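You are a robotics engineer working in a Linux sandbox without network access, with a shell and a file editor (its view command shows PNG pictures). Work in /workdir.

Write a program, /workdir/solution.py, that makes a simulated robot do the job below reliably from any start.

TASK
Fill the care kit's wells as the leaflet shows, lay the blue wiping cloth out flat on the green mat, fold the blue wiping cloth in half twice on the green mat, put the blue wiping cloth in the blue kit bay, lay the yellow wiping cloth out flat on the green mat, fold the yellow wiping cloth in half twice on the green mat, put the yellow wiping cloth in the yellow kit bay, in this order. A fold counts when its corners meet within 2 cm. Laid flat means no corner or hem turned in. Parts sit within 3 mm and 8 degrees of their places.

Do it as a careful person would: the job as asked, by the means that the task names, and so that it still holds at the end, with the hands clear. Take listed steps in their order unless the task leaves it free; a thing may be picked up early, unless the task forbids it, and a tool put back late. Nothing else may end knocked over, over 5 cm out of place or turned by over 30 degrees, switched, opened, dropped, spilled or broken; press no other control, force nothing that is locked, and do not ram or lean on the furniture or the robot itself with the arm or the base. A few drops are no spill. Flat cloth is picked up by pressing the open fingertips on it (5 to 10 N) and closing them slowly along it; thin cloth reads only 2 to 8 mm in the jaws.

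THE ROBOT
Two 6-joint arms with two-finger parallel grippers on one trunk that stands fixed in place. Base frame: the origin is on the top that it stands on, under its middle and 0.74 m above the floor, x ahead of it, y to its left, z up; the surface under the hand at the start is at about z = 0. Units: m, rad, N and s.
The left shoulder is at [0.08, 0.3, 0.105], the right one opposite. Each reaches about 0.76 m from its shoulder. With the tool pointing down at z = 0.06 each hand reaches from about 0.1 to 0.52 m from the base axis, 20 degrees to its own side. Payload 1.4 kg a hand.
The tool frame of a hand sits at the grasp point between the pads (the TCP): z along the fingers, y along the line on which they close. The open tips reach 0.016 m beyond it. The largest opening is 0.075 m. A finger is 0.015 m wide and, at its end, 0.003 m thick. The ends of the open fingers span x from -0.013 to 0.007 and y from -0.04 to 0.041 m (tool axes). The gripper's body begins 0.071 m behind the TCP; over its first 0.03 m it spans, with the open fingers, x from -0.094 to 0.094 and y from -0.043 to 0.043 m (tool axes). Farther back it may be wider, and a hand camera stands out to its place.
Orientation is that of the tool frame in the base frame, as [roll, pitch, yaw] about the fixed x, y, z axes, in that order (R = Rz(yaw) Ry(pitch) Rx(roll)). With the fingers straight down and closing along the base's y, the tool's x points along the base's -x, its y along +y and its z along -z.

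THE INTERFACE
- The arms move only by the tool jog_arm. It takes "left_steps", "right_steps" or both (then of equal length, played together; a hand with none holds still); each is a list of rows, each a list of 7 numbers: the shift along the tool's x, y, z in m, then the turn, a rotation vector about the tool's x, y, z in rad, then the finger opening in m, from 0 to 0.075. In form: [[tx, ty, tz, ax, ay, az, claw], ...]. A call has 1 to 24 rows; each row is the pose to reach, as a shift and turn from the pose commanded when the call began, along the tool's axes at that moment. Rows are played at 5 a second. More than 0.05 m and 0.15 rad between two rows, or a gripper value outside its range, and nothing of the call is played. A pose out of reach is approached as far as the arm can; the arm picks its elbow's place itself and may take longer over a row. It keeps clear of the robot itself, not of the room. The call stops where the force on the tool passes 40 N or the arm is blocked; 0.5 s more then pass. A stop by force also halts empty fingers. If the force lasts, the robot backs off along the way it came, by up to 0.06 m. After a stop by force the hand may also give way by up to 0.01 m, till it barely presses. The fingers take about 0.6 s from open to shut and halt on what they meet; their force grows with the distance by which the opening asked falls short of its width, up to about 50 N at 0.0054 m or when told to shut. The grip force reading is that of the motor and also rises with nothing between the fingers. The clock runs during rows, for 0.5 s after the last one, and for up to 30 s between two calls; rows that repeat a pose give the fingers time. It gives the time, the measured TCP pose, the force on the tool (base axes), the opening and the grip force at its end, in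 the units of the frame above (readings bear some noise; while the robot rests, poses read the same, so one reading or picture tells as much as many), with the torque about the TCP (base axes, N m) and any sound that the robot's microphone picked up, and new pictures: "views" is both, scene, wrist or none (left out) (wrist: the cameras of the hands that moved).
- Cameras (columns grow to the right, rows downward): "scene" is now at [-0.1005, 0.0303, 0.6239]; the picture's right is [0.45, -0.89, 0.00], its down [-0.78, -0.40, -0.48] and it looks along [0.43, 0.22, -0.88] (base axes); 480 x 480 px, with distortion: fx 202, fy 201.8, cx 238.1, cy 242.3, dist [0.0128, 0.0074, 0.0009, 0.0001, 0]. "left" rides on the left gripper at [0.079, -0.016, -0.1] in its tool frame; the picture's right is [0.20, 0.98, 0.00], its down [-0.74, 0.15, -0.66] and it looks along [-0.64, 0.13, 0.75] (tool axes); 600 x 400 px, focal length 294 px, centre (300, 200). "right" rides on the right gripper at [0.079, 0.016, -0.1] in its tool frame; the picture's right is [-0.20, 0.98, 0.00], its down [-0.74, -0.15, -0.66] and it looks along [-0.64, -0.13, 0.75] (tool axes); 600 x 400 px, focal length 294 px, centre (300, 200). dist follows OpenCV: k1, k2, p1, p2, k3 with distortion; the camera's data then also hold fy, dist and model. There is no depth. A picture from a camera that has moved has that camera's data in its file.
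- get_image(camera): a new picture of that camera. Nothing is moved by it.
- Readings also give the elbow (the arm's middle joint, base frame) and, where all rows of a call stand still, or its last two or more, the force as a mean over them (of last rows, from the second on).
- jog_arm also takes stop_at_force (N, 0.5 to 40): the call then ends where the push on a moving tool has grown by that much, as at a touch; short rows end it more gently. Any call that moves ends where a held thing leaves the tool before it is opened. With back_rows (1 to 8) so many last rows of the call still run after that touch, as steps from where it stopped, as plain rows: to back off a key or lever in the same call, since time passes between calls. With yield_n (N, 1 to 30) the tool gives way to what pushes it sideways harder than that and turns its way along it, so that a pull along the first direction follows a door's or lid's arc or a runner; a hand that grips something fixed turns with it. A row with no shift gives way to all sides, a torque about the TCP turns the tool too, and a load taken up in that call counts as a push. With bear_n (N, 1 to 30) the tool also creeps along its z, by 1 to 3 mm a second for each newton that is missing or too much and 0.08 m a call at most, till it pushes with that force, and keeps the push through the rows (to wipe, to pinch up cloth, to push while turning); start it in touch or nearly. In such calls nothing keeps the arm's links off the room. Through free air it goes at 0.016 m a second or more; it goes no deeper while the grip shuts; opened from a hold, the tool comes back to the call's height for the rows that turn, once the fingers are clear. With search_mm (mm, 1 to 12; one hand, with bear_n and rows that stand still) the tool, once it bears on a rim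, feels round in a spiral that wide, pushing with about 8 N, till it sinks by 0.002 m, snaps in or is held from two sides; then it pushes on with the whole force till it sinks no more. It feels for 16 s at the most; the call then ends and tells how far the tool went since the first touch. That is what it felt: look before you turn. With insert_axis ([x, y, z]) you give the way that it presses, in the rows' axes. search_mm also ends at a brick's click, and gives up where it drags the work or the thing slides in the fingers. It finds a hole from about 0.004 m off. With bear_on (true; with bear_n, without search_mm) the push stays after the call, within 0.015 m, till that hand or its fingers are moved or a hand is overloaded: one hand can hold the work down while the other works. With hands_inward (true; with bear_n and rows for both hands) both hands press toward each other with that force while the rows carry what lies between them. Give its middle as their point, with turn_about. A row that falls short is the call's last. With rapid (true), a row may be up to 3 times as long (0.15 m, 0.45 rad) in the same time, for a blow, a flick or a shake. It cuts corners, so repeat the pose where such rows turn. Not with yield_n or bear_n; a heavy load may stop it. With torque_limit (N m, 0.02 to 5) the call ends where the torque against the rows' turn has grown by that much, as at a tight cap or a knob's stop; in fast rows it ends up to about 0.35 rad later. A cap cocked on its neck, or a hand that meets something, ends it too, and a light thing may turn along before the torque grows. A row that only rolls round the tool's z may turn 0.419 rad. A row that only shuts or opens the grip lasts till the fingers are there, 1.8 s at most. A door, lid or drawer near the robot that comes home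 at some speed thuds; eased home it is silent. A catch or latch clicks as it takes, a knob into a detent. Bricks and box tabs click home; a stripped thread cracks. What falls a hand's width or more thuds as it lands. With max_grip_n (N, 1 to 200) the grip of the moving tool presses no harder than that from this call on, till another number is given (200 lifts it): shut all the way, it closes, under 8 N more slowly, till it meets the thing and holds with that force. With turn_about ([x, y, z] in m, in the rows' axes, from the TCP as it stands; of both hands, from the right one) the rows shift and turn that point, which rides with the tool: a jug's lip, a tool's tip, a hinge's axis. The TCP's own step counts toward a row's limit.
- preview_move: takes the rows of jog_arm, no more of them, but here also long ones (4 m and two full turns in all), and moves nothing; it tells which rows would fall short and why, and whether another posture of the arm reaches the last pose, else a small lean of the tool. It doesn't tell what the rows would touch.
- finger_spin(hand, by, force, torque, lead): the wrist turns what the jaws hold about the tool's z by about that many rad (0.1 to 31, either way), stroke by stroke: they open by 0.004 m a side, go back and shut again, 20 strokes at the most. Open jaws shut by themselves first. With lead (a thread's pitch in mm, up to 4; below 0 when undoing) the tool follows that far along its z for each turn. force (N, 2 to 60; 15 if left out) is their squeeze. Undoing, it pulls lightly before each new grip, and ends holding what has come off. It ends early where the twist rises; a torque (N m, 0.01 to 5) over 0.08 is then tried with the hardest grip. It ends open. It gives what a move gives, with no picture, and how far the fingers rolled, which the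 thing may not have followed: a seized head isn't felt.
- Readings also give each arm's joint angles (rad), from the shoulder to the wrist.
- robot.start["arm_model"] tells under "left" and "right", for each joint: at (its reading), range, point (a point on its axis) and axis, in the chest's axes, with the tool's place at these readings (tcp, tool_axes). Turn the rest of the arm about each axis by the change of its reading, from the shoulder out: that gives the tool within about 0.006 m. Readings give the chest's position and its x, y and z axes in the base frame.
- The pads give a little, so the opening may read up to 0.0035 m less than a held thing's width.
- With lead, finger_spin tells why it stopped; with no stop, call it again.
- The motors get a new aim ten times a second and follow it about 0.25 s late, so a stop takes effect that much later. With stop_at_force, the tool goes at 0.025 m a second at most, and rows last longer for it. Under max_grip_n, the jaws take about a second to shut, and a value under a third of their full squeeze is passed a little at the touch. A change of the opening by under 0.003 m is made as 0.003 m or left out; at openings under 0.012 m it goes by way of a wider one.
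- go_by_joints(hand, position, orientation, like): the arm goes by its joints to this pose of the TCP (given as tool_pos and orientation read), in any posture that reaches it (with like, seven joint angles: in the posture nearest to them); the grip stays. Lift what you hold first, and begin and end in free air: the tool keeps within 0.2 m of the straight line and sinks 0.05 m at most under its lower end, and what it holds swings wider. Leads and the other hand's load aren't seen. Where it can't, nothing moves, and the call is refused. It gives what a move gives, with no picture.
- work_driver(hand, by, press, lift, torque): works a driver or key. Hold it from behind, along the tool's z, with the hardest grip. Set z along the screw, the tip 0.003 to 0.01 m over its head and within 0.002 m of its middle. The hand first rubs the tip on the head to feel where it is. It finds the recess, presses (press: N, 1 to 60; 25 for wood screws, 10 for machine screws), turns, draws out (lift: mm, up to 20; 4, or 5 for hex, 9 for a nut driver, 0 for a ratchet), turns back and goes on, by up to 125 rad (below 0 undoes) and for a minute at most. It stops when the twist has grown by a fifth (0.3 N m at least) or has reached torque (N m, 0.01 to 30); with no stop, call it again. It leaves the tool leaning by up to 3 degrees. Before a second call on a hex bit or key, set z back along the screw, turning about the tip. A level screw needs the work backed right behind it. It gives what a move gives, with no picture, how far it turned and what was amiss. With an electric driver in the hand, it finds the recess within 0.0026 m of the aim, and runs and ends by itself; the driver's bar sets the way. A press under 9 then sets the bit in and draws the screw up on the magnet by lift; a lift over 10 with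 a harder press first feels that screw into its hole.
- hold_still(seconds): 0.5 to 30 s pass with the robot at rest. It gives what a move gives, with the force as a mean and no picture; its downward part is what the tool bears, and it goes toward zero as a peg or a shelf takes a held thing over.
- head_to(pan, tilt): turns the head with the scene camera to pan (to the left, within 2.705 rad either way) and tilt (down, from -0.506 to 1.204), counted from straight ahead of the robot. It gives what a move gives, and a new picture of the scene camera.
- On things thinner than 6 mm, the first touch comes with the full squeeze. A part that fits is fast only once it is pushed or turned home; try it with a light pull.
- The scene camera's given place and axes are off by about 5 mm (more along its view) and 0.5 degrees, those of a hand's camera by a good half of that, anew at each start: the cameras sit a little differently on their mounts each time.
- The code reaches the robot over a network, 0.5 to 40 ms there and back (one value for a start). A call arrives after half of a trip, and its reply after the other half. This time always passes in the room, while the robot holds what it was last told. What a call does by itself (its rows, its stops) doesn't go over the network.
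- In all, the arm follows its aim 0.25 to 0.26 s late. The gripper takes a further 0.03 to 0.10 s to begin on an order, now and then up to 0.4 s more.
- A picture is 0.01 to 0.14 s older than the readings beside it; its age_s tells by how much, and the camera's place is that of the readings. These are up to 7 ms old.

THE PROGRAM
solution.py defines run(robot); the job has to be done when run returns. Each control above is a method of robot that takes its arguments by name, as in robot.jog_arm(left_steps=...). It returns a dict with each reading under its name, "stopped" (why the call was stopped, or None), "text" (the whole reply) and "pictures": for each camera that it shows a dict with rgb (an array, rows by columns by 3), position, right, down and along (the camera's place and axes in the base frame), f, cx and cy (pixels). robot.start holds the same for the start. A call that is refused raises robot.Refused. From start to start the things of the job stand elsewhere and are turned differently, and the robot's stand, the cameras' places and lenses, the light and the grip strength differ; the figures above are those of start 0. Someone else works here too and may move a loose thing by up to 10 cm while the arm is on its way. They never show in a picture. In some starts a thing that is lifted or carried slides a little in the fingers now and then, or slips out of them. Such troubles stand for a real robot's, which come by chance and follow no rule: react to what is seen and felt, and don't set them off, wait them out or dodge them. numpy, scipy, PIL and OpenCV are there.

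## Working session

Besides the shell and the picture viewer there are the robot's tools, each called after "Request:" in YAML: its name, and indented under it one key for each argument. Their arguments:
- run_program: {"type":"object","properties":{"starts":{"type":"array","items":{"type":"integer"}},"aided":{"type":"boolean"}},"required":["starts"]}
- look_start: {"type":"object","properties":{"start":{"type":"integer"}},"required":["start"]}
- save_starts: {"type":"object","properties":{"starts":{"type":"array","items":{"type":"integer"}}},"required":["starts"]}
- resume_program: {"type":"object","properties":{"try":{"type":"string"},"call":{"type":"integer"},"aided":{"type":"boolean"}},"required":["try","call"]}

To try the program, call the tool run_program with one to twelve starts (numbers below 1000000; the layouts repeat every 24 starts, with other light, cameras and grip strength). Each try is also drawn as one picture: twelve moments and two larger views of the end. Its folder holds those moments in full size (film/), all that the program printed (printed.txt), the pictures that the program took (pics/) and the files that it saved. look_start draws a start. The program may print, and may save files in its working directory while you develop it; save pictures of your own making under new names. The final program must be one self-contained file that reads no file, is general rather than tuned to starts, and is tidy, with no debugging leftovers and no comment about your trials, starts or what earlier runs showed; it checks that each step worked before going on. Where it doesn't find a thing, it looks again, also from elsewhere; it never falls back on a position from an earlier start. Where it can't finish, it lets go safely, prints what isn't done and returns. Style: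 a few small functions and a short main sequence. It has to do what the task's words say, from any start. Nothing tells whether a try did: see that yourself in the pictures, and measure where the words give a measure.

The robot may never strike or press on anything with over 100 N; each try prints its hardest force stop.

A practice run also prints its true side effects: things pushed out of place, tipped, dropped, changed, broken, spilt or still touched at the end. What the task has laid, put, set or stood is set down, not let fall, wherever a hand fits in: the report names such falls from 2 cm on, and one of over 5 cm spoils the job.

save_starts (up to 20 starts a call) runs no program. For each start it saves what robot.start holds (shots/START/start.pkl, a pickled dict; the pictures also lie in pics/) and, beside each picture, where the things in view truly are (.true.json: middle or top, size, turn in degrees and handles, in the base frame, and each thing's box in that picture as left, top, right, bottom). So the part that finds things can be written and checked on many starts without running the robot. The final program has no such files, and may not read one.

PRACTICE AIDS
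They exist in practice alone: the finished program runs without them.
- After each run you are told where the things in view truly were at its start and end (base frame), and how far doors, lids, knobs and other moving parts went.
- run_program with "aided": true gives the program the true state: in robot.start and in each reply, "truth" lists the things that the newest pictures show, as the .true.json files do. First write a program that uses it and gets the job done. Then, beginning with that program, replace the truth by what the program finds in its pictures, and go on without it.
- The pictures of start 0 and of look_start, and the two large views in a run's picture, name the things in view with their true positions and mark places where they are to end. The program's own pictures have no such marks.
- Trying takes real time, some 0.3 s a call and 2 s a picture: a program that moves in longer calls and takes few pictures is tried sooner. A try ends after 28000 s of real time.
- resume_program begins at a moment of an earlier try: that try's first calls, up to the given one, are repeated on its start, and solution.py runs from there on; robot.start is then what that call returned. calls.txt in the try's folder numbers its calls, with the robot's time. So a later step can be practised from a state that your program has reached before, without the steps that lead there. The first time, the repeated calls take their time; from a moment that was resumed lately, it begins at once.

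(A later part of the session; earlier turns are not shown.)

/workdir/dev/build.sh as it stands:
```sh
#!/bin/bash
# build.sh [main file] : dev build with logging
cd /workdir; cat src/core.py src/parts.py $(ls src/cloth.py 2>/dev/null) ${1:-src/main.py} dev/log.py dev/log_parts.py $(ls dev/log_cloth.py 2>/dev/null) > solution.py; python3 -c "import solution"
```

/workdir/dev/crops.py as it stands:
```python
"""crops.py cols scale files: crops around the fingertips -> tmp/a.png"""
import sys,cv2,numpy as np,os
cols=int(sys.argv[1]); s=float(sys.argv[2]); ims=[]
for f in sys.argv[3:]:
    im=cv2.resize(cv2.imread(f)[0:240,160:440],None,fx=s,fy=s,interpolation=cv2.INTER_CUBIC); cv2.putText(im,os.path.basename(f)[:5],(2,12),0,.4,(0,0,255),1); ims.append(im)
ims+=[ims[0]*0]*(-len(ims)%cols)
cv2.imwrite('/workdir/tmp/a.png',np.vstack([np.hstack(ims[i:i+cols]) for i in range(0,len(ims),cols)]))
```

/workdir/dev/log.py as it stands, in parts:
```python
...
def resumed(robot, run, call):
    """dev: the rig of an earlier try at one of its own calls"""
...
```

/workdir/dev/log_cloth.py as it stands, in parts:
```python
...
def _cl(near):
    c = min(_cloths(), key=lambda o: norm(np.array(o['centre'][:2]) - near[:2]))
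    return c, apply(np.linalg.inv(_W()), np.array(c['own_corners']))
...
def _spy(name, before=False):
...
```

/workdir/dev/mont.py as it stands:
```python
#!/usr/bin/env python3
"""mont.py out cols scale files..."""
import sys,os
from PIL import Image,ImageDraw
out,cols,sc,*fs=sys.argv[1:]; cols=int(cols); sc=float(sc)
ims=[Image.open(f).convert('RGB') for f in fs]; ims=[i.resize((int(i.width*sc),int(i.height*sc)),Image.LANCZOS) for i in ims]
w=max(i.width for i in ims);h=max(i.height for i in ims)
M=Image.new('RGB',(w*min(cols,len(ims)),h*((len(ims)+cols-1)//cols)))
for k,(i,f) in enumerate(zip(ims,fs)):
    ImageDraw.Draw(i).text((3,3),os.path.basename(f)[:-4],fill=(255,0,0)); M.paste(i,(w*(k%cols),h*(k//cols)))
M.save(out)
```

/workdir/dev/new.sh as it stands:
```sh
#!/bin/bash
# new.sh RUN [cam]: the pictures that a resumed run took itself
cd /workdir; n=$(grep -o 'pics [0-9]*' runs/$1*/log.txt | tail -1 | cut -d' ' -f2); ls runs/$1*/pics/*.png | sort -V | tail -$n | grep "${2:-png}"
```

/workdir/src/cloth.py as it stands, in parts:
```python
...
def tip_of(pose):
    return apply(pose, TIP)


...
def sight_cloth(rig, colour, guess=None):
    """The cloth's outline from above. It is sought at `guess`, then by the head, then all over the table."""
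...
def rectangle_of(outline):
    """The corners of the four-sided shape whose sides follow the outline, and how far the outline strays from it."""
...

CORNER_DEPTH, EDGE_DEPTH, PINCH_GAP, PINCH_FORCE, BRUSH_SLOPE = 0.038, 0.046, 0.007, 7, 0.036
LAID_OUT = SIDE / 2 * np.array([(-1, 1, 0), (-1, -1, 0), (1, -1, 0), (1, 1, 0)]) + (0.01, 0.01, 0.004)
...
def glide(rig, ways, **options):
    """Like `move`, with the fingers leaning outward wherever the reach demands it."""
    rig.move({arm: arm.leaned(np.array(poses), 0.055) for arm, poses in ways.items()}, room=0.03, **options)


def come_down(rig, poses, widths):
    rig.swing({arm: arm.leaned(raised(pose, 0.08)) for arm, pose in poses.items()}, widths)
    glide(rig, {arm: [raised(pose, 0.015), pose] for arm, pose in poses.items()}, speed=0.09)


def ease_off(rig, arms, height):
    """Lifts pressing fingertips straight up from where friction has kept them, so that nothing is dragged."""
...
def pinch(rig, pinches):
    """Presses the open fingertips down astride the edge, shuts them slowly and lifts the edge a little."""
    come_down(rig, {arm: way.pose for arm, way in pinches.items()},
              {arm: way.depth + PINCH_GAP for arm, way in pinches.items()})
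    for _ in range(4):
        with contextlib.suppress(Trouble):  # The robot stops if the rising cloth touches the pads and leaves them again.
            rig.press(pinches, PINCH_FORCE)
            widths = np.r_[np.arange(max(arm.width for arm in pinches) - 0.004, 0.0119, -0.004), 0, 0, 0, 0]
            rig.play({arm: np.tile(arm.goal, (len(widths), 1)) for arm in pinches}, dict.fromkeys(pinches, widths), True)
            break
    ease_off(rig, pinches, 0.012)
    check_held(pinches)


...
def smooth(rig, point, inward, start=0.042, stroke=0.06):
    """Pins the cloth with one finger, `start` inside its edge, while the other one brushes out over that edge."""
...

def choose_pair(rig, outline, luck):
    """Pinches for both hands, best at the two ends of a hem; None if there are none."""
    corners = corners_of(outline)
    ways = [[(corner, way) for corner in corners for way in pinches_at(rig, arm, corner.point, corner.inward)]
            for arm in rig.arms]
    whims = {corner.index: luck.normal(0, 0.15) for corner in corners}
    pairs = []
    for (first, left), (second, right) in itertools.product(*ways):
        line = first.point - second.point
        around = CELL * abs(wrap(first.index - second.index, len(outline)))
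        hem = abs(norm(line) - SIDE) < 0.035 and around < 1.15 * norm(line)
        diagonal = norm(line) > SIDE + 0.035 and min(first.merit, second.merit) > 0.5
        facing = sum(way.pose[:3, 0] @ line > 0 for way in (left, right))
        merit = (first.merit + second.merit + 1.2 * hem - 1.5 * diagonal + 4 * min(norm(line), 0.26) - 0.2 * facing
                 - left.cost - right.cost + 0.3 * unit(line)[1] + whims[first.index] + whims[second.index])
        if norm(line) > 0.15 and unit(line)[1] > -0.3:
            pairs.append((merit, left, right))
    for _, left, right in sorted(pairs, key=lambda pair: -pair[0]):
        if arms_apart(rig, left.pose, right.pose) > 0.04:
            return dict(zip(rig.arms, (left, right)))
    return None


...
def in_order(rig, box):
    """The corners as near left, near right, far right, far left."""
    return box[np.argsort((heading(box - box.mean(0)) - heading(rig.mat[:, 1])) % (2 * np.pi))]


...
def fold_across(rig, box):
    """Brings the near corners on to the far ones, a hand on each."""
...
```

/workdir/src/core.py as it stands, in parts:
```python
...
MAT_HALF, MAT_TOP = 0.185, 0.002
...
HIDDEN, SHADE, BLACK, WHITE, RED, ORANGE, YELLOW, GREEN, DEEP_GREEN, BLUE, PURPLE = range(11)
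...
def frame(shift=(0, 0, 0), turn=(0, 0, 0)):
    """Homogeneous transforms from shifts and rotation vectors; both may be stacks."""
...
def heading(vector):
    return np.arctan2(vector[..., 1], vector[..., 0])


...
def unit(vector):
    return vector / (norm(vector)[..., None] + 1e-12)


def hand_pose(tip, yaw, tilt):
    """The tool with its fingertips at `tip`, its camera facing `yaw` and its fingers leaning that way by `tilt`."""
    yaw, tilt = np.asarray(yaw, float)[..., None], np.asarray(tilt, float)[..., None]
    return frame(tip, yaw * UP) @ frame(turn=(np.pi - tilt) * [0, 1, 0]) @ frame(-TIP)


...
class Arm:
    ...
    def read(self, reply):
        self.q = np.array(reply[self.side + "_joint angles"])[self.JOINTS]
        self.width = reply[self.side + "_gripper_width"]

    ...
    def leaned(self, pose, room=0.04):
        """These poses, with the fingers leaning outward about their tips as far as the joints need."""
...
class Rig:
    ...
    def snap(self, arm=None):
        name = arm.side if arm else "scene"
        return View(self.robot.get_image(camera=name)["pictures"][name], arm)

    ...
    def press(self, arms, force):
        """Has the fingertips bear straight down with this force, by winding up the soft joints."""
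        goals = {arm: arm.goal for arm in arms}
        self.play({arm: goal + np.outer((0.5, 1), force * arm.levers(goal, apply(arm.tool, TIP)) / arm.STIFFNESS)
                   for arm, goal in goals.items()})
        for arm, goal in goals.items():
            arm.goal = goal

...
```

Request:
resume_program:
  try: "033_start1"
  call: 347
  aided: true

```text
start 1: the program ran to its end; ended at 833 s after 239 calls; force stops 0; side effects: none; picture: runs/037_start1/film.png
truly, at the start (base frame, m): cleaner bottle middle [0.227, 0.339, 0.057], turned 70.0 degrees; defoamer bottle middle [0.196, 0.184, 0.045], turned 86.0 degrees; test strip tube middle [0.369, 0.28, 0.039], turned 98.0 degrees; grease pot middle [0.315, 0.38, 0.024], turned 90.0 degrees; drain stopper middle [0.379, 0.145, 0.022], turned 88.0 degrees; fuse case middle [0.228, 0.254, 0.025], turned 106.0 degrees; hand brush middle [0.302, 0.147, 0.024], turned 74.0 degrees; wiping cloth middle [0.378, -0.049, 0.019], its own corners [[0.423, -0.158, 0.024], [0.366, -0.081, 0.001], [0.276, 0.072, 0.003], [0.41, -0.138, 0.039]], 25% lying open; green mat top [0.335, 0.25, 0.002], turned 90.0 degrees; blue kit bay top [0.412, 0.555, 0.004], turned 90.0 degrees; wiping cloth middle [0.166, -0.065, 0.016], its own corners [[0.281, -0.098, 0.003], [0.185, -0.076, 0.001], [0.16, 0.085, 0.011], [0.046, -0.073, 0.003]], 30% lying open; yellow kit bay top [0.218, 0.555, 0.004], turned 90.0 degrees; care kit tray middle [0.315, 0.597, 0.012], turned 90.0 degrees
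truly, at the end (base frame, m): cleaner bottle middle [0.153, 0.696, 0.059], turned 90.0 degrees; defoamer bottle middle [0.211, 0.697, 0.047], turned 116.0 degrees; test strip tube middle [0.261, 0.697, 0.041], turned 128.0 degrees; grease pot middle [0.32, 0.697, 0.026], turned 100.0 degrees; drain stopper middle [0.385, 0.697, 0.024], turned -172.0 degrees; fuse case middle [0.438, 0.697, 0.027], turned 90.0 degrees; hand brush middle [0.487, 0.697, 0.026], turned 90.0 degrees; wiping cloth middle [0.338, 0.264, 0.005], its own corners [[0.453, 0.391, 0.003], [0.206, 0.368, 0.027], [0.208, 0.126, 0.01], [0.489, 0.127, 0.008]], 89% lying open; green mat top [0.335, 0.25, 0.002], turned 90.0 degrees; blue kit bay top [0.412, 0.555, 0.004], turned 90.0 degrees; wiping cloth middle [0.166, -0.066, 0.016], its own corners [[0.281, -0.098, 0.003], [0.185, -0.076, 0.001], [0.158, 0.085, 0.003], [0.045, -0.073, 0.004]], 30% lying open; yellow kit bay top [0.218, 0.555, 0.004], turned 90.0 degrees; parts box middle [-0.172, 0.12, 0.038], turned 93.0 degrees; parts box middle [-0.172, 0.25, 0.045], turned 91.0 degrees
```

```bash
cd /workdir && cat runs/037_start1/log.txt | cut -c1-200; python3 dev/mont.py tmp/a.png 4 .8 $(dev/new.sh 037 | tail -12)
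```

```text
[351 468s] SIGHT v 1 area 0.99 stray 11.6 [[162, 82], [459, 91], [463, 380], [170, 382]] [297, 289, 293, 300]
[351 468s]   truth [[167, 377, 6], [463, 377, 3], [460, 88, 3], [170, 91, 3]] sides [296, 289, 290, 286] open 0.99 top 0.011 
[351 468s] PINCH [('left', [452, 362], 'yaw', -242, 'tilt', 1, 0.0), ('right', [448, 102], 'yaw', 45, 'tilt', 22, 0.1)]
[356 484s]   widths [0.0025, 0.0014]
[358 484s]     after pinch [[170, 378, 8], [436, 358, 10], [442, 101, 3], [175, 90, 3]] sides [267, 257, 267, 288] open 0.95 top 0.024 
[365 496s]     before release [[478, 398, 3], [213, 381, 8], [235, 140, 6], [455, 111, 12]] sides [266, 242, 222, 288] open 0.9 top 0.022 
[365 496s]   release at [[209, 378, 7], [211, 147, 13]] aim [[206, 379, 8], [207, 142, 8]] [0.0025, 0.0014]
[369 499s]     after release [[479, 398, 3], [211, 377, 19], [227, 136, 24], [455, 111, 12]] sides [269, 242, 230, 288] open 0.91 top 0.026 
[373 505s] SIGHT v 9 area 0.91 stray 30.9
[373 505s]   truth [[479, 398, 3], [211, 377, 19], [227, 136, 24], [455, 111, 12]] sides [269, 242, 230, 288] open 0.91 top 0.026 
[373 505s] PINCH [('left', [467, 382], 'yaw', -235, 'tilt', 1, 0.0), ('right', [448, 120], 'yaw', 38, 'tilt', 25, 0.13)]
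[378 522s]   widths [0.0018, 0.0025]
[380 522s]     after pinch [[448, 377, 8], [211, 377, 19], [227, 136, 24], [432, 136, 19]] sides [237, 242, 205, 242] open 0.87 top 0.026 
[387 534s]     before release [[214, 379, 9], [477, 381, 3], [473, 107, 3], [229, 143, 15]] sides [263, 274, 247, 236] open 0.91 top 0.023 
[387 534s]   release at [[209, 375, 8], [223, 147, 18]] aim [[206, 376, 8], [207, 145, 8]] [0.0014, 0.0022]
[391 537s]     after release [[202, 378, 19], [477, 381, 3], [473, 107, 3], [215, 128, 17]] sides [275, 274, 259, 250] open 0.93 top 0.019 
[395 543s] SIGHT v 17 area 0.94 stray 22.8 [[186, 396], [203, 106], [482, 106], [482, 396]] [290, 279, 290, 296]
[395 543s]   truth [[202, 378, 19], [477, 381, 3], [473, 107, 3], [215, 128, 17]] sides [275, 274, 259, 250] open 0.93 top 0.019 
[401 552s]     after smooth [[192, 394, 15], [477, 381, 3], [473, 107, 3], [215, 128, 17]] sides [286, 274, 259, 267] open 0.93 top 0.017 
[407 561s]     after smooth [[192, 394, 15], [477, 381, 3], [473, 107, 3], [205, 118, 4]] sides [286, 274, 268, 276] open 0.94 top 0.015 
[413 570s]     after smooth [[192, 394, 15], [478, 390, 3], [473, 107, 3], [205, 118, 4]] sides [286, 283, 268, 276] open 0.94 top 0.015 
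[419 580s]     after smooth [[192, 394, 15], [478, 390, 3], [476, 106, 3], [205, 118, 4]] sides [286, 284, 271, 276] open 0.93 top 0.016 
[423 583s] SIGHT v 23 area 0.95 stray 10.7 [[186, 398], [202, 107], [482, 108], [482, 395]] [291, 280, 287, 296]
[423 583s]   truth [[192, 394, 15], [478, 390, 3], [476, 106, 3], [205, 118, 4]] sides [286, 284, 271, 276] open 0.93 top 0.016 
[429 594s]     after smooth [[192, 394, 15], [478, 390, 3], [476, 106, 3], [205, 119, 5]] sides [286, 284, 271, 275] open 0.93 top 0.016 
[435 603s]     after smooth [[192, 394, 15], [475, 389, 3], [476, 106, 3], [205, 118, 5]] sides [283, 283, 271, 276] open 0.93 top 0.016 
[441 613s]     after smooth [[192, 394, 15], [475, 389, 3], [473, 107, 3], [205, 118, 5]] sides [283, 282, 268, 276] open 0.93 top 0.017 
[445 616s] SIGHT v 28 area 0.94 stray 12.8 [[188, 399], [201, 108], [479, 108], [483, 393]] [292, 279, 285, 296]
[445 616s]   truth [[192, 394, 15], [475, 389, 3], [473, 107, 3], [205, 118, 5]] sides [283, 282, 268, 276] open 0.93 top 0.017 
[445 616s] PINCH [('left', [466, 369], 'yaw', -231, 'tilt', 1, 0.0), ('right', [460, 126], 'yaw', 35, 'tilt', 28, 0.17)]
[450 633s]   widths [0.0022, 0.0022]
[452 633s]     after pinch [[192, 394, 15], [443, 367, 7], [449, 139, 5], [205, 119, 5]] sides [253, 228, 245, 275] open 0.89 top 0.022 
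[460 646s]     before release [[468, 401, 3], [216, 378, 8], [228, 150, 7], [482, 132, 12]] sides [253, 228, 255, 269] open 0.92 top 0.027 
[460 646s]   release at [[209, 372, 8], [218, 157, 19]] aim [[206, 375, 8], [207, 147, 8]] [0.0022, 0.0022]
[464 649s]     after release [[468, 401, 3], [208, 378, 20], [205, 127, 27], [482, 132, 12]] sides [261, 251, 277, 269] open 0.95 top 0.027 
[468 654s] SIGHT v 36 area 0.96 stray 24.9 [[182, 402], [202, 114], [495, 124], [471, 419]] [288, 293, 296, 289]
[468 654s]   truth [[468, 401, 3], [208, 378, 20], [205, 127, 27], [482, 132, 12]] sides [261, 251, 277, 269] open 0.95 top 0.027 
[474 663s]     after smooth [[468, 401, 3], [189, 393, 8], [205, 127, 27], [482, 132, 12]] sides [279, 267, 277, 269] open 0.96 top 0.027 
[480 673s]     after smooth [[468, 401, 3], [189, 393, 8], [199, 116, 17], [482, 132, 12]] sides [279, 277, 283, 269] open 0.96 top 0.017 
[486 682s]     after smooth [[468, 401, 3], [189, 393, 8], [199, 116, 17], [483, 129, 6]] sides [279, 277, 284, 272] open 0.96 top 0.017 
[490 686s] SIGHT v 41 area 0.97 stray 15.3 [[181, 406], [201, 114], [496, 125], [469, 417]] [293, 295, 293, 288]
[490 686s]   truth [[468, 401, 3], [189, 393, 8], [199, 116, 17], [483, 129, 6]] sides [279, 277, 284, 272] open 0.96 top 0.017 
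[496 694s]     after smooth [[467, 401, 3], [187, 397, 7], [196, 119, 14], [482, 130, 8]] sides [280, 278, 286, 271] open 0.98 top 0.017 
[502 703s]     after smooth [[467, 401, 3], [187, 397, 7], [196, 119, 14], [482, 132, 7]] sides [280, 278, 286, 269] open 0.98 top 0.017 
[506 707s] SIGHT v 45 area 0.98 stray 19.8 [[177, 416], [199, 115], [492, 127], [469, 416]] [301, 293, 290, 293]
[506 707s]   truth [[467, 401, 3], [187, 397, 7], [196, 119, 14], [482, 132, 7]] sides [280, 278, 286, 269] open 0.98 top 0.017 
[506 707s] PINCH [('left', [212, 403], 'yaw', 19, 'tilt', 1, 0.0), ('right', [208, 132], 'yaw', -228, 'tilt', 1, 0.0)]
[511 725s]   widths [0.0022, 0.0018]
[513 725s]     after pinch [[465, 404, 3], [196, 385, 29], [217, 137, 19], [482, 132, 8]] sides [271, 249, 265, 273] open 0.96 top 0.031 
[521 738s]     before release [[461, 409, 3], [194, 372, 26], [220, 129, 16], [478, 124, 7]] sides [270, 244, 258, 285] open 0.89 top 0.027 
[521 738s]   release at [[209, 389, 7], [210, 138, 12]] aim [[206, 391, 8], [207, 130, 8]] [0.0022, 0.0018]
[525 740s]     after release [[461, 409, 3], [183, 376, 13], [206, 119, 12], [478, 124, 7]] sides [280, 258, 272, 285] open 0.9 top 0.019 
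[529 746s] SIGHT v 53 area 0.91 stray 24.0 [[204, 402], [211, 110], [485, 120], [463, 418]] [292, 274, 298, 260]
[529 746s]   truth [[461, 409, 3], [183, 376, 13], [206, 119, 12], [478, 124, 7]] sides [280, 258, 272, 285] open 0.9 top 0.019 
[535 755s]     after smooth [[461, 409, 3], [184, 376, 14], [206, 119, 12], [478, 124, 7]] sides [279, 258, 272, 285] open 0.9 top 0.02 
[541 764s]     after smooth [[461, 409, 3], [184, 376, 14], [195, 120, 10], [478, 124, 7]] sides [279, 256, 283, 285] open 0.9 top 0.02 
[547 774s]     after smooth [[460, 416, 3], [184, 376, 14], [195, 120, 10], [478, 124, 7]] sides [279, 256, 283, 293] open 0.91 top 0.02 
[553 783s]     after smooth [[460, 416, 3], [184, 376, 14], [195, 120, 10], [474, 125, 6]] sides [279, 256, 279, 291] open 0.9 top 0.02 
[557 786s] SIGHT v 59 area 0.91 stray 22.2 [[203, 401], [211, 110], [484, 121], [462, 419]] [291, 274, 299, 259]
[557 786s]   truth [[460, 416, 3], [184, 376, 14], [195, 120, 10], [474, 125, 6]] sides [279, 256, 279, 291] open 0.9 top 0.02 
[557 786s] PINCH [('left', [202, 385], 'yaw', 27, 'tilt', 2, 0.0), ('right', [209, 132], 'yaw', -234, 'tilt', 1, 0.0)]
[562 804s]   widths [0.0022, 0.0018]
[564 804s]     after pinch [[460, 416, 3], [195, 364, 29], [218, 134, 20], [474, 125, 6]] sides [271, 231, 257, 291] open 0.89 top 0.035 
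[572 816s]     before release [[444, 393, 3], [197, 367, 26], [221, 137, 19], [481, 129, 8]] sides [249, 231, 260, 266] open 0.87 top 0.033 
[572 816s]   release at [[206, 379, 7], [211, 147, 14]] aim [[206, 382, 8], [207, 139, 8]] [0.0022, 0.0018]
[576 819s]     after release [[444, 393, 3], [197, 369, 27], [200, 127, 10], [481, 129, 8]] sides [249, 243, 281, 266] open 0.89 top 0.027 
[580 825s] SIGHT v 67 area 0.89 stray 28.9 [[195, 409], [220, 115], [492, 124], [451, 419]] [295, 271, 297, 257]
[580 825s]   truth [[444, 393, 3], [197, 369, 27], [200, 127, 10], [481, 129, 8]] sides [249, 243, 281, 266] open 0.89 top 0.027 
[580 825s] PINCH [('left', [470, 140], 'yaw', 49, 'tilt', 1, 0.0), ('right', [214, 136], 'yaw', -46, 'tilt', 1, 0.0)]
[581 829s] REPLY jog_arm None ['left hand out of reach, approached as far as the arm can: row 12 (row 12: the arm would meet the other arm; short by 0.023 m and 0.052 rad)', 'right hand out of reach, 
[583 830s]   widths [0.045, 0.0446]
[583 830s] the robot cut a move short
[586 833s] Traceback run:1313 > run:1256 > spread:1186 Trouble('it would not lie flat')
[586 833s] END real 894 cpu 13 pics 68
```

View /workdir/tmp/a.png

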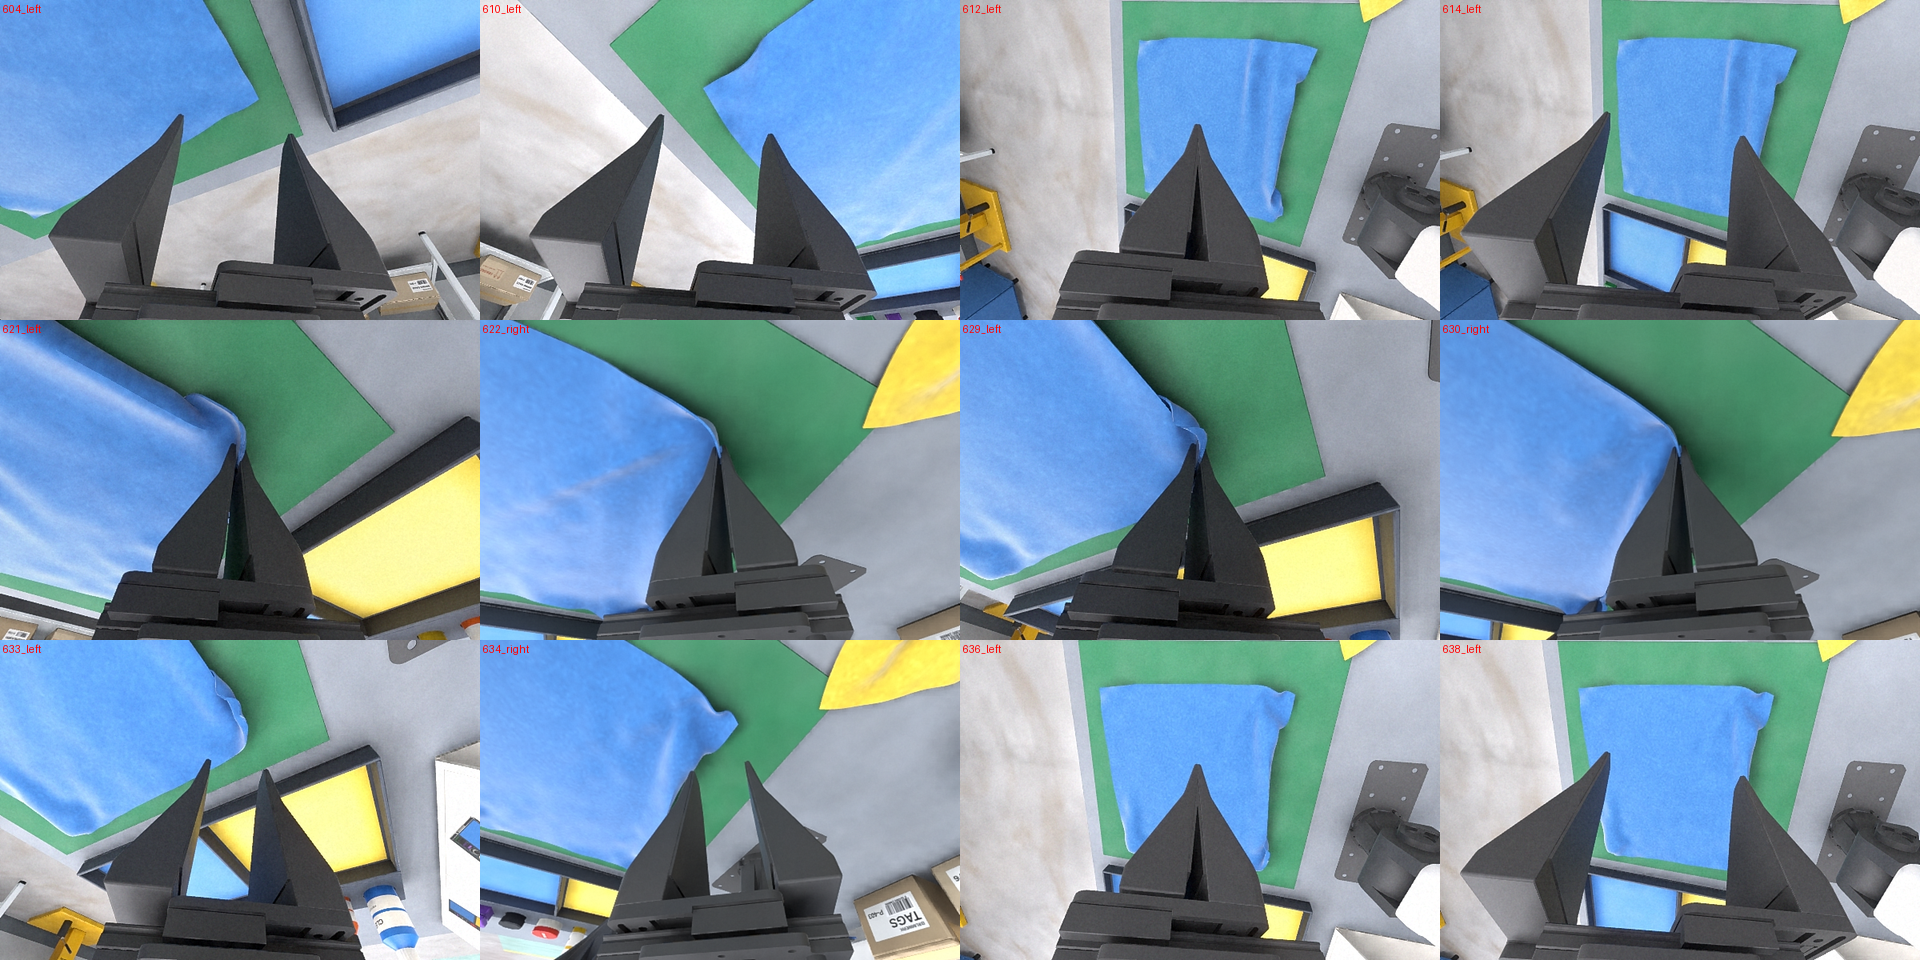

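```bash
cd /workdir
python3 - <<'E'
s=open('src/cloth.py').read()
s=s.replace('= 0.038, 0.046, 0.007, 7, 0.036','= 0.026, 0.046, 0.007, 7, 0.036').replace('-0.004), 0, 0, 0, 0]','-0.004), 0, 0]')
s=s.replace('''def choose_pair''','''def drag(rig, point, shift):
    """Slides the top layer along under the shut fingertips."""
    arm = rig.left
    pose = arm.leaned(hand_pose(np.r_[point[:2], MAT_TOP], heading(point - arm.base), 0), 0.1)
    come_down(rig, {arm: pose}, {arm: 0})
    rig.press([arm], 2)
    goal = tip_of(arm.pose) + shift
    for _ in range(2):
        glide(rig, {arm: [frame((goal - tip_of(arm.pose)) * [1, 1, 0]) @ arm.aim]}, speed=0.03, trimmed=True)
    ease_off(rig, [arm], 0.06)


def choose_pair''')
open('src/cloth.py','w').write(s)
E
cat > dev/m_c6.py <<'E'


def run(robot):
    rig = resumed(robot, '033_start1', 347)
    _spy('pinch'); _spy('release', True); _spy('smooth'); _spy('drag')
    drag(rig, np.array([.32, .35, 0]), np.array([0, .025, 0]))
    drag(rig, np.array([.435, .26, 0]), np.array([.025, 0, 0]))
    box = in_order(rig, rectangle_of(sight_cloth(rig, BLUE, np.array([.34, .25, 0])))[0])
    fold_across(rig, box)
    sight_cloth(rig, BLUE, np.array([.41, .25, 0]))
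E
dev/build.sh dev/m_c6.py; python3 dev/dry.py 018_start1 | tail -2
```

```text
[397 62s] END real 1 cpu 2 pics 14
```

Request:
resume_program:
  try: "033_start1"
  call: 347
  aided: true

```text
start 1: the program ran to its end; ended at 497 s after 23 calls; force stops 0; side effects: wj cloth blue is still touched; picture: runs/038_start1/film.png
truly, at the start (base frame, m): cleaner bottle middle [0.227, 0.339, 0.057], turned 70.0 degrees; defoamer bottle middle [0.196, 0.184, 0.045], turned 86.0 degrees; test strip tube middle [0.369, 0.28, 0.039], turned 98.0 degrees; grease pot middle [0.315, 0.38, 0.024], turned 90.0 degrees; drain stopper middle [0.379, 0.145, 0.022], turned 88.0 degrees; fuse case middle [0.228, 0.254, 0.025], turned 106.0 degrees; hand brush middle [0.302, 0.147, 0.024], turned 74.0 degrees; wiping cloth middle [0.378, -0.049, 0.019], its own corners [[0.423, -0.158, 0.024], [0.366, -0.081, 0.001], [0.276, 0.072, 0.003], [0.41, -0.138, 0.039]], 25% lying open; green mat top [0.335, 0.25, 0.002], turned 90.0 degrees; blue kit bay top [0.412, 0.555, 0.004], turned 90.0 degrees; wiping cloth middle [0.166, -0.065, 0.016], its own corners [[0.281, -0.098, 0.003], [0.185, -0.076, 0.001], [0.16, 0.085, 0.011], [0.046, -0.073, 0.003]], 30% lying open; yellow kit bay top [0.218, 0.555, 0.004], turned 90.0 degrees; care kit tray middle [0.315, 0.597, 0.012], turned 90.0 degrees
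truly, at the end (base frame, m): cleaner bottle middle [0.153, 0.696, 0.059], turned 90.0 degrees; wiping cloth middle [0.333, 0.242, 0.004], its own corners [[0.191, 0.384, 0.005], [0.472, 0.384, 0.003], [0.478, 0.093, 0.003], [0.195, 0.113, 0.006]], 97% lying open; green mat top [0.335, 0.25, 0.002], turned 90.0 degrees; blue kit bay top [0.412, 0.555, 0.004], turned 90.0 degrees; wiping cloth middle [0.166, -0.066, 0.016], its own corners [[0.281, -0.098, 0.003], [0.185, -0.076, 0.001], [0.158, 0.085, 0.003], [0.045, -0.073, 0.004]], 30% lying open; care kit tray middle [0.315, 0.597, 0.012], turned 90.0 degrees; parts box middle [-0.172, 0.12, 0.038], turned 93.0 degrees; parts box middle [-0.172, -0.01, 0.03], turned 88.0 degrees; parts box middle [-0.172, 0.25, 0.045], turned 91.0 degrees; leaflet middle [-0.033, 0.708, 0.133], turned 91.0 degrees; parts box middle [-0.172, -0.14, 0.045], turned 90.0 degrees
```

```bash
cd /workdir && cat runs/038_start1/log.txt | cut -c1-200; python3 dev/mont.py tmp/a.png 4 .8 $(dev/new.sh 038 | tail -12)
```

```text
[354 472s]     after drag [[164, 388, 7], [460, 380, 3], [457, 99, 3], [176, 102, 3]] sides [296, 281, 281, 286] open 0.97 top 0.012 
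[361 480s]     after drag [[180, 387, 7], [463, 386, 3], [471, 95, 3], [182, 109, 3]] sides [283, 291, 289, 278] open 0.96 top 0.013 
[365 485s] SIGHT v 3 area 0.97 stray 10.0 [[176, 103], [474, 98], [475, 383], [184, 392]] [298, 285, 291, 289]
[365 485s]   truth [[180, 387, 7], [463, 386, 3], [471, 95, 3], [182, 109, 3]] sides [283, 291, 289, 278] open 0.96 top 0.013 
[365 485s] PINCH [('left', [191, 386], 'yaw', 44, 'tilt', 8, 0.01), ('right', [183, 110], 'yaw', -227, 'tilt', 1, 0.0)]
[370 497s] REPLY jog_arm stopped in row 2 (left hand): the held thing left the tool; the commanded pose is now the measured one []
[370 497s]   widths [0.0, 0.0018]
[370 497s] Traceback run:1329 > run:1271 > fold_across:1227 > pinch:1391 > pinch:1045 > ease_off:1032 > follow:458 > play:447 Trouble('stopped in row 2 (left hand): the held thing left the tool; the c
[370 497s] END real 99 cpu 1 pics 4
```

View /workdir/tmp/a.png

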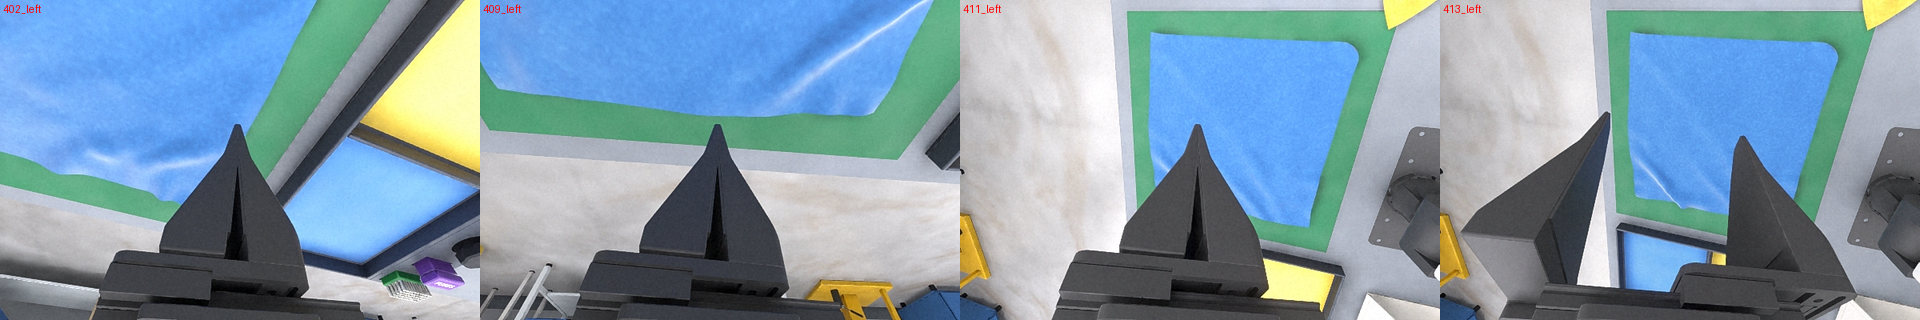

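```bash
cd /workdir && cat > dev/m_c13.py <<'E'


def run(robot):
    rig = resumed(robot, '033_start1', 347); L = rig.left
    _spy('smooth'); _spy('drag')
    for at, by in ((.004, .02), (.001, .02), (.01, .03)):
        rig.snap(); P = _cl(np.array((.38, .22)))[1]; inw = unit((P.mean(0) - P[3]) * [1, 1, 0])
        drag(rig, P[3] + at * inw, inw * by)
        smooth(rig, P[3] - .005 * inw, inw, .055, .07)
E
dev/build.sh dev/m_c13.py; python3 dev/dry.py 018_start1 | tail -1
```

```text
(no output)
```

Request:
resume_program:
  try: "033_start1"
  call: 347
  aided: true

```text
start 1: the program ran to its end; ended at 512 s after 42 calls; force stops 0; side effects: none; picture: runs/039_start1/film.png
truly, at the start (base frame, m): cleaner bottle middle [0.227, 0.339, 0.057], turned 70.0 degrees; defoamer bottle middle [0.196, 0.184, 0.045], turned 86.0 degrees; test strip tube middle [0.369, 0.28, 0.039], turned 98.0 degrees; grease pot middle [0.315, 0.38, 0.024], turned 90.0 degrees; drain stopper middle [0.379, 0.145, 0.022], turned 88.0 degrees; fuse case middle [0.228, 0.254, 0.025], turned 106.0 degrees; hand brush middle [0.302, 0.147, 0.024], turned 74.0 degrees; wiping cloth middle [0.378, -0.049, 0.019], its own corners [[0.423, -0.158, 0.024], [0.366, -0.081, 0.001], [0.276, 0.072, 0.003], [0.41, -0.138, 0.039]], 25% lying open; green mat top [0.335, 0.25, 0.002], turned 90.0 degrees; blue kit bay top [0.412, 0.555, 0.004], turned 90.0 degrees; wiping cloth middle [0.166, -0.065, 0.016], its own corners [[0.281, -0.098, 0.003], [0.185, -0.076, 0.001], [0.16, 0.085, 0.011], [0.046, -0.073, 0.003]], 30% lying open; yellow kit bay top [0.218, 0.555, 0.004], turned 90.0 degrees; care kit tray middle [0.315, 0.597, 0.012], turned 90.0 degrees
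truly, at the end (base frame, m): cleaner bottle middle [0.153, 0.696, 0.059], turned 90.0 degrees; defoamer bottle middle [0.211, 0.697, 0.047], turned 116.0 degrees; test strip tube middle [0.261, 0.697, 0.041], turned 128.0 degrees; wiping cloth middle [0.306, 0.22, 0.003], its own corners [[0.165, 0.367, 0.007], [0.459, 0.361, 0.003], [0.447, 0.072, 0.003], [0.164, 0.091, 0.003]], 97% lying open; green mat top [0.335, 0.25, 0.002], turned 90.0 degrees; wiping cloth middle [0.166, -0.066, 0.016], its own corners [[0.281, -0.098, 0.003], [0.185, -0.076, 0.001], [0.158, 0.085, 0.003], [0.045, -0.073, 0.004]], 30% lying open; parts box middle [-0.172, 0.12, 0.038], turned 93.0 degrees; parts box middle [-0.172, 0.25, 0.045], turned 91.0 degrees; parts box middle [-0.172, -0.01, 0.03], turned 88.0 degrees
```

```bash
cd /workdir && cat runs/039_start1/log.txt | cut -c1-200; python3 dev/crops.py 6 1.1 $(dev/new.sh 039 left)
```

```text
[355 474s]     after drag [[274, -97, 3], [178, -75, 1], [150, 85, 3], [38, -73, 4]] sides [99, 163, 194, 237] open 0.3 top 0.058 
[361 482s]     after smooth [[274, -97, 3], [178, -75, 1], [150, 85, 3], [38, -73, 4]] sides [99, 163, 194, 237] open 0.3 top 0.058 
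[369 489s]     after drag [[274, -97, 3], [178, -75, 1], [150, 85, 3], [38, -73, 4]] sides [99, 163, 194, 237] open 0.3 top 0.058 
[375 497s]     after smooth [[274, -97, 3], [178, -75, 1], [150, 85, 3], [38, -73, 4]] sides [99, 163, 194, 237] open 0.3 top 0.058 
[383 505s]     after drag [[167, 377, 6], [463, 377, 3], [460, 88, 3], [174, 116, 3]] sides [296, 289, 287, 261] open 0.97 top 0.017 
[389 512s]     after smooth [[156, 368, 7], [450, 363, 3], [439, 74, 3], [156, 92, 3]] sides [294, 289, 284, 276] open 0.97 top 0.011 
[389 512s] END real 167 cpu 1 pics 9
```

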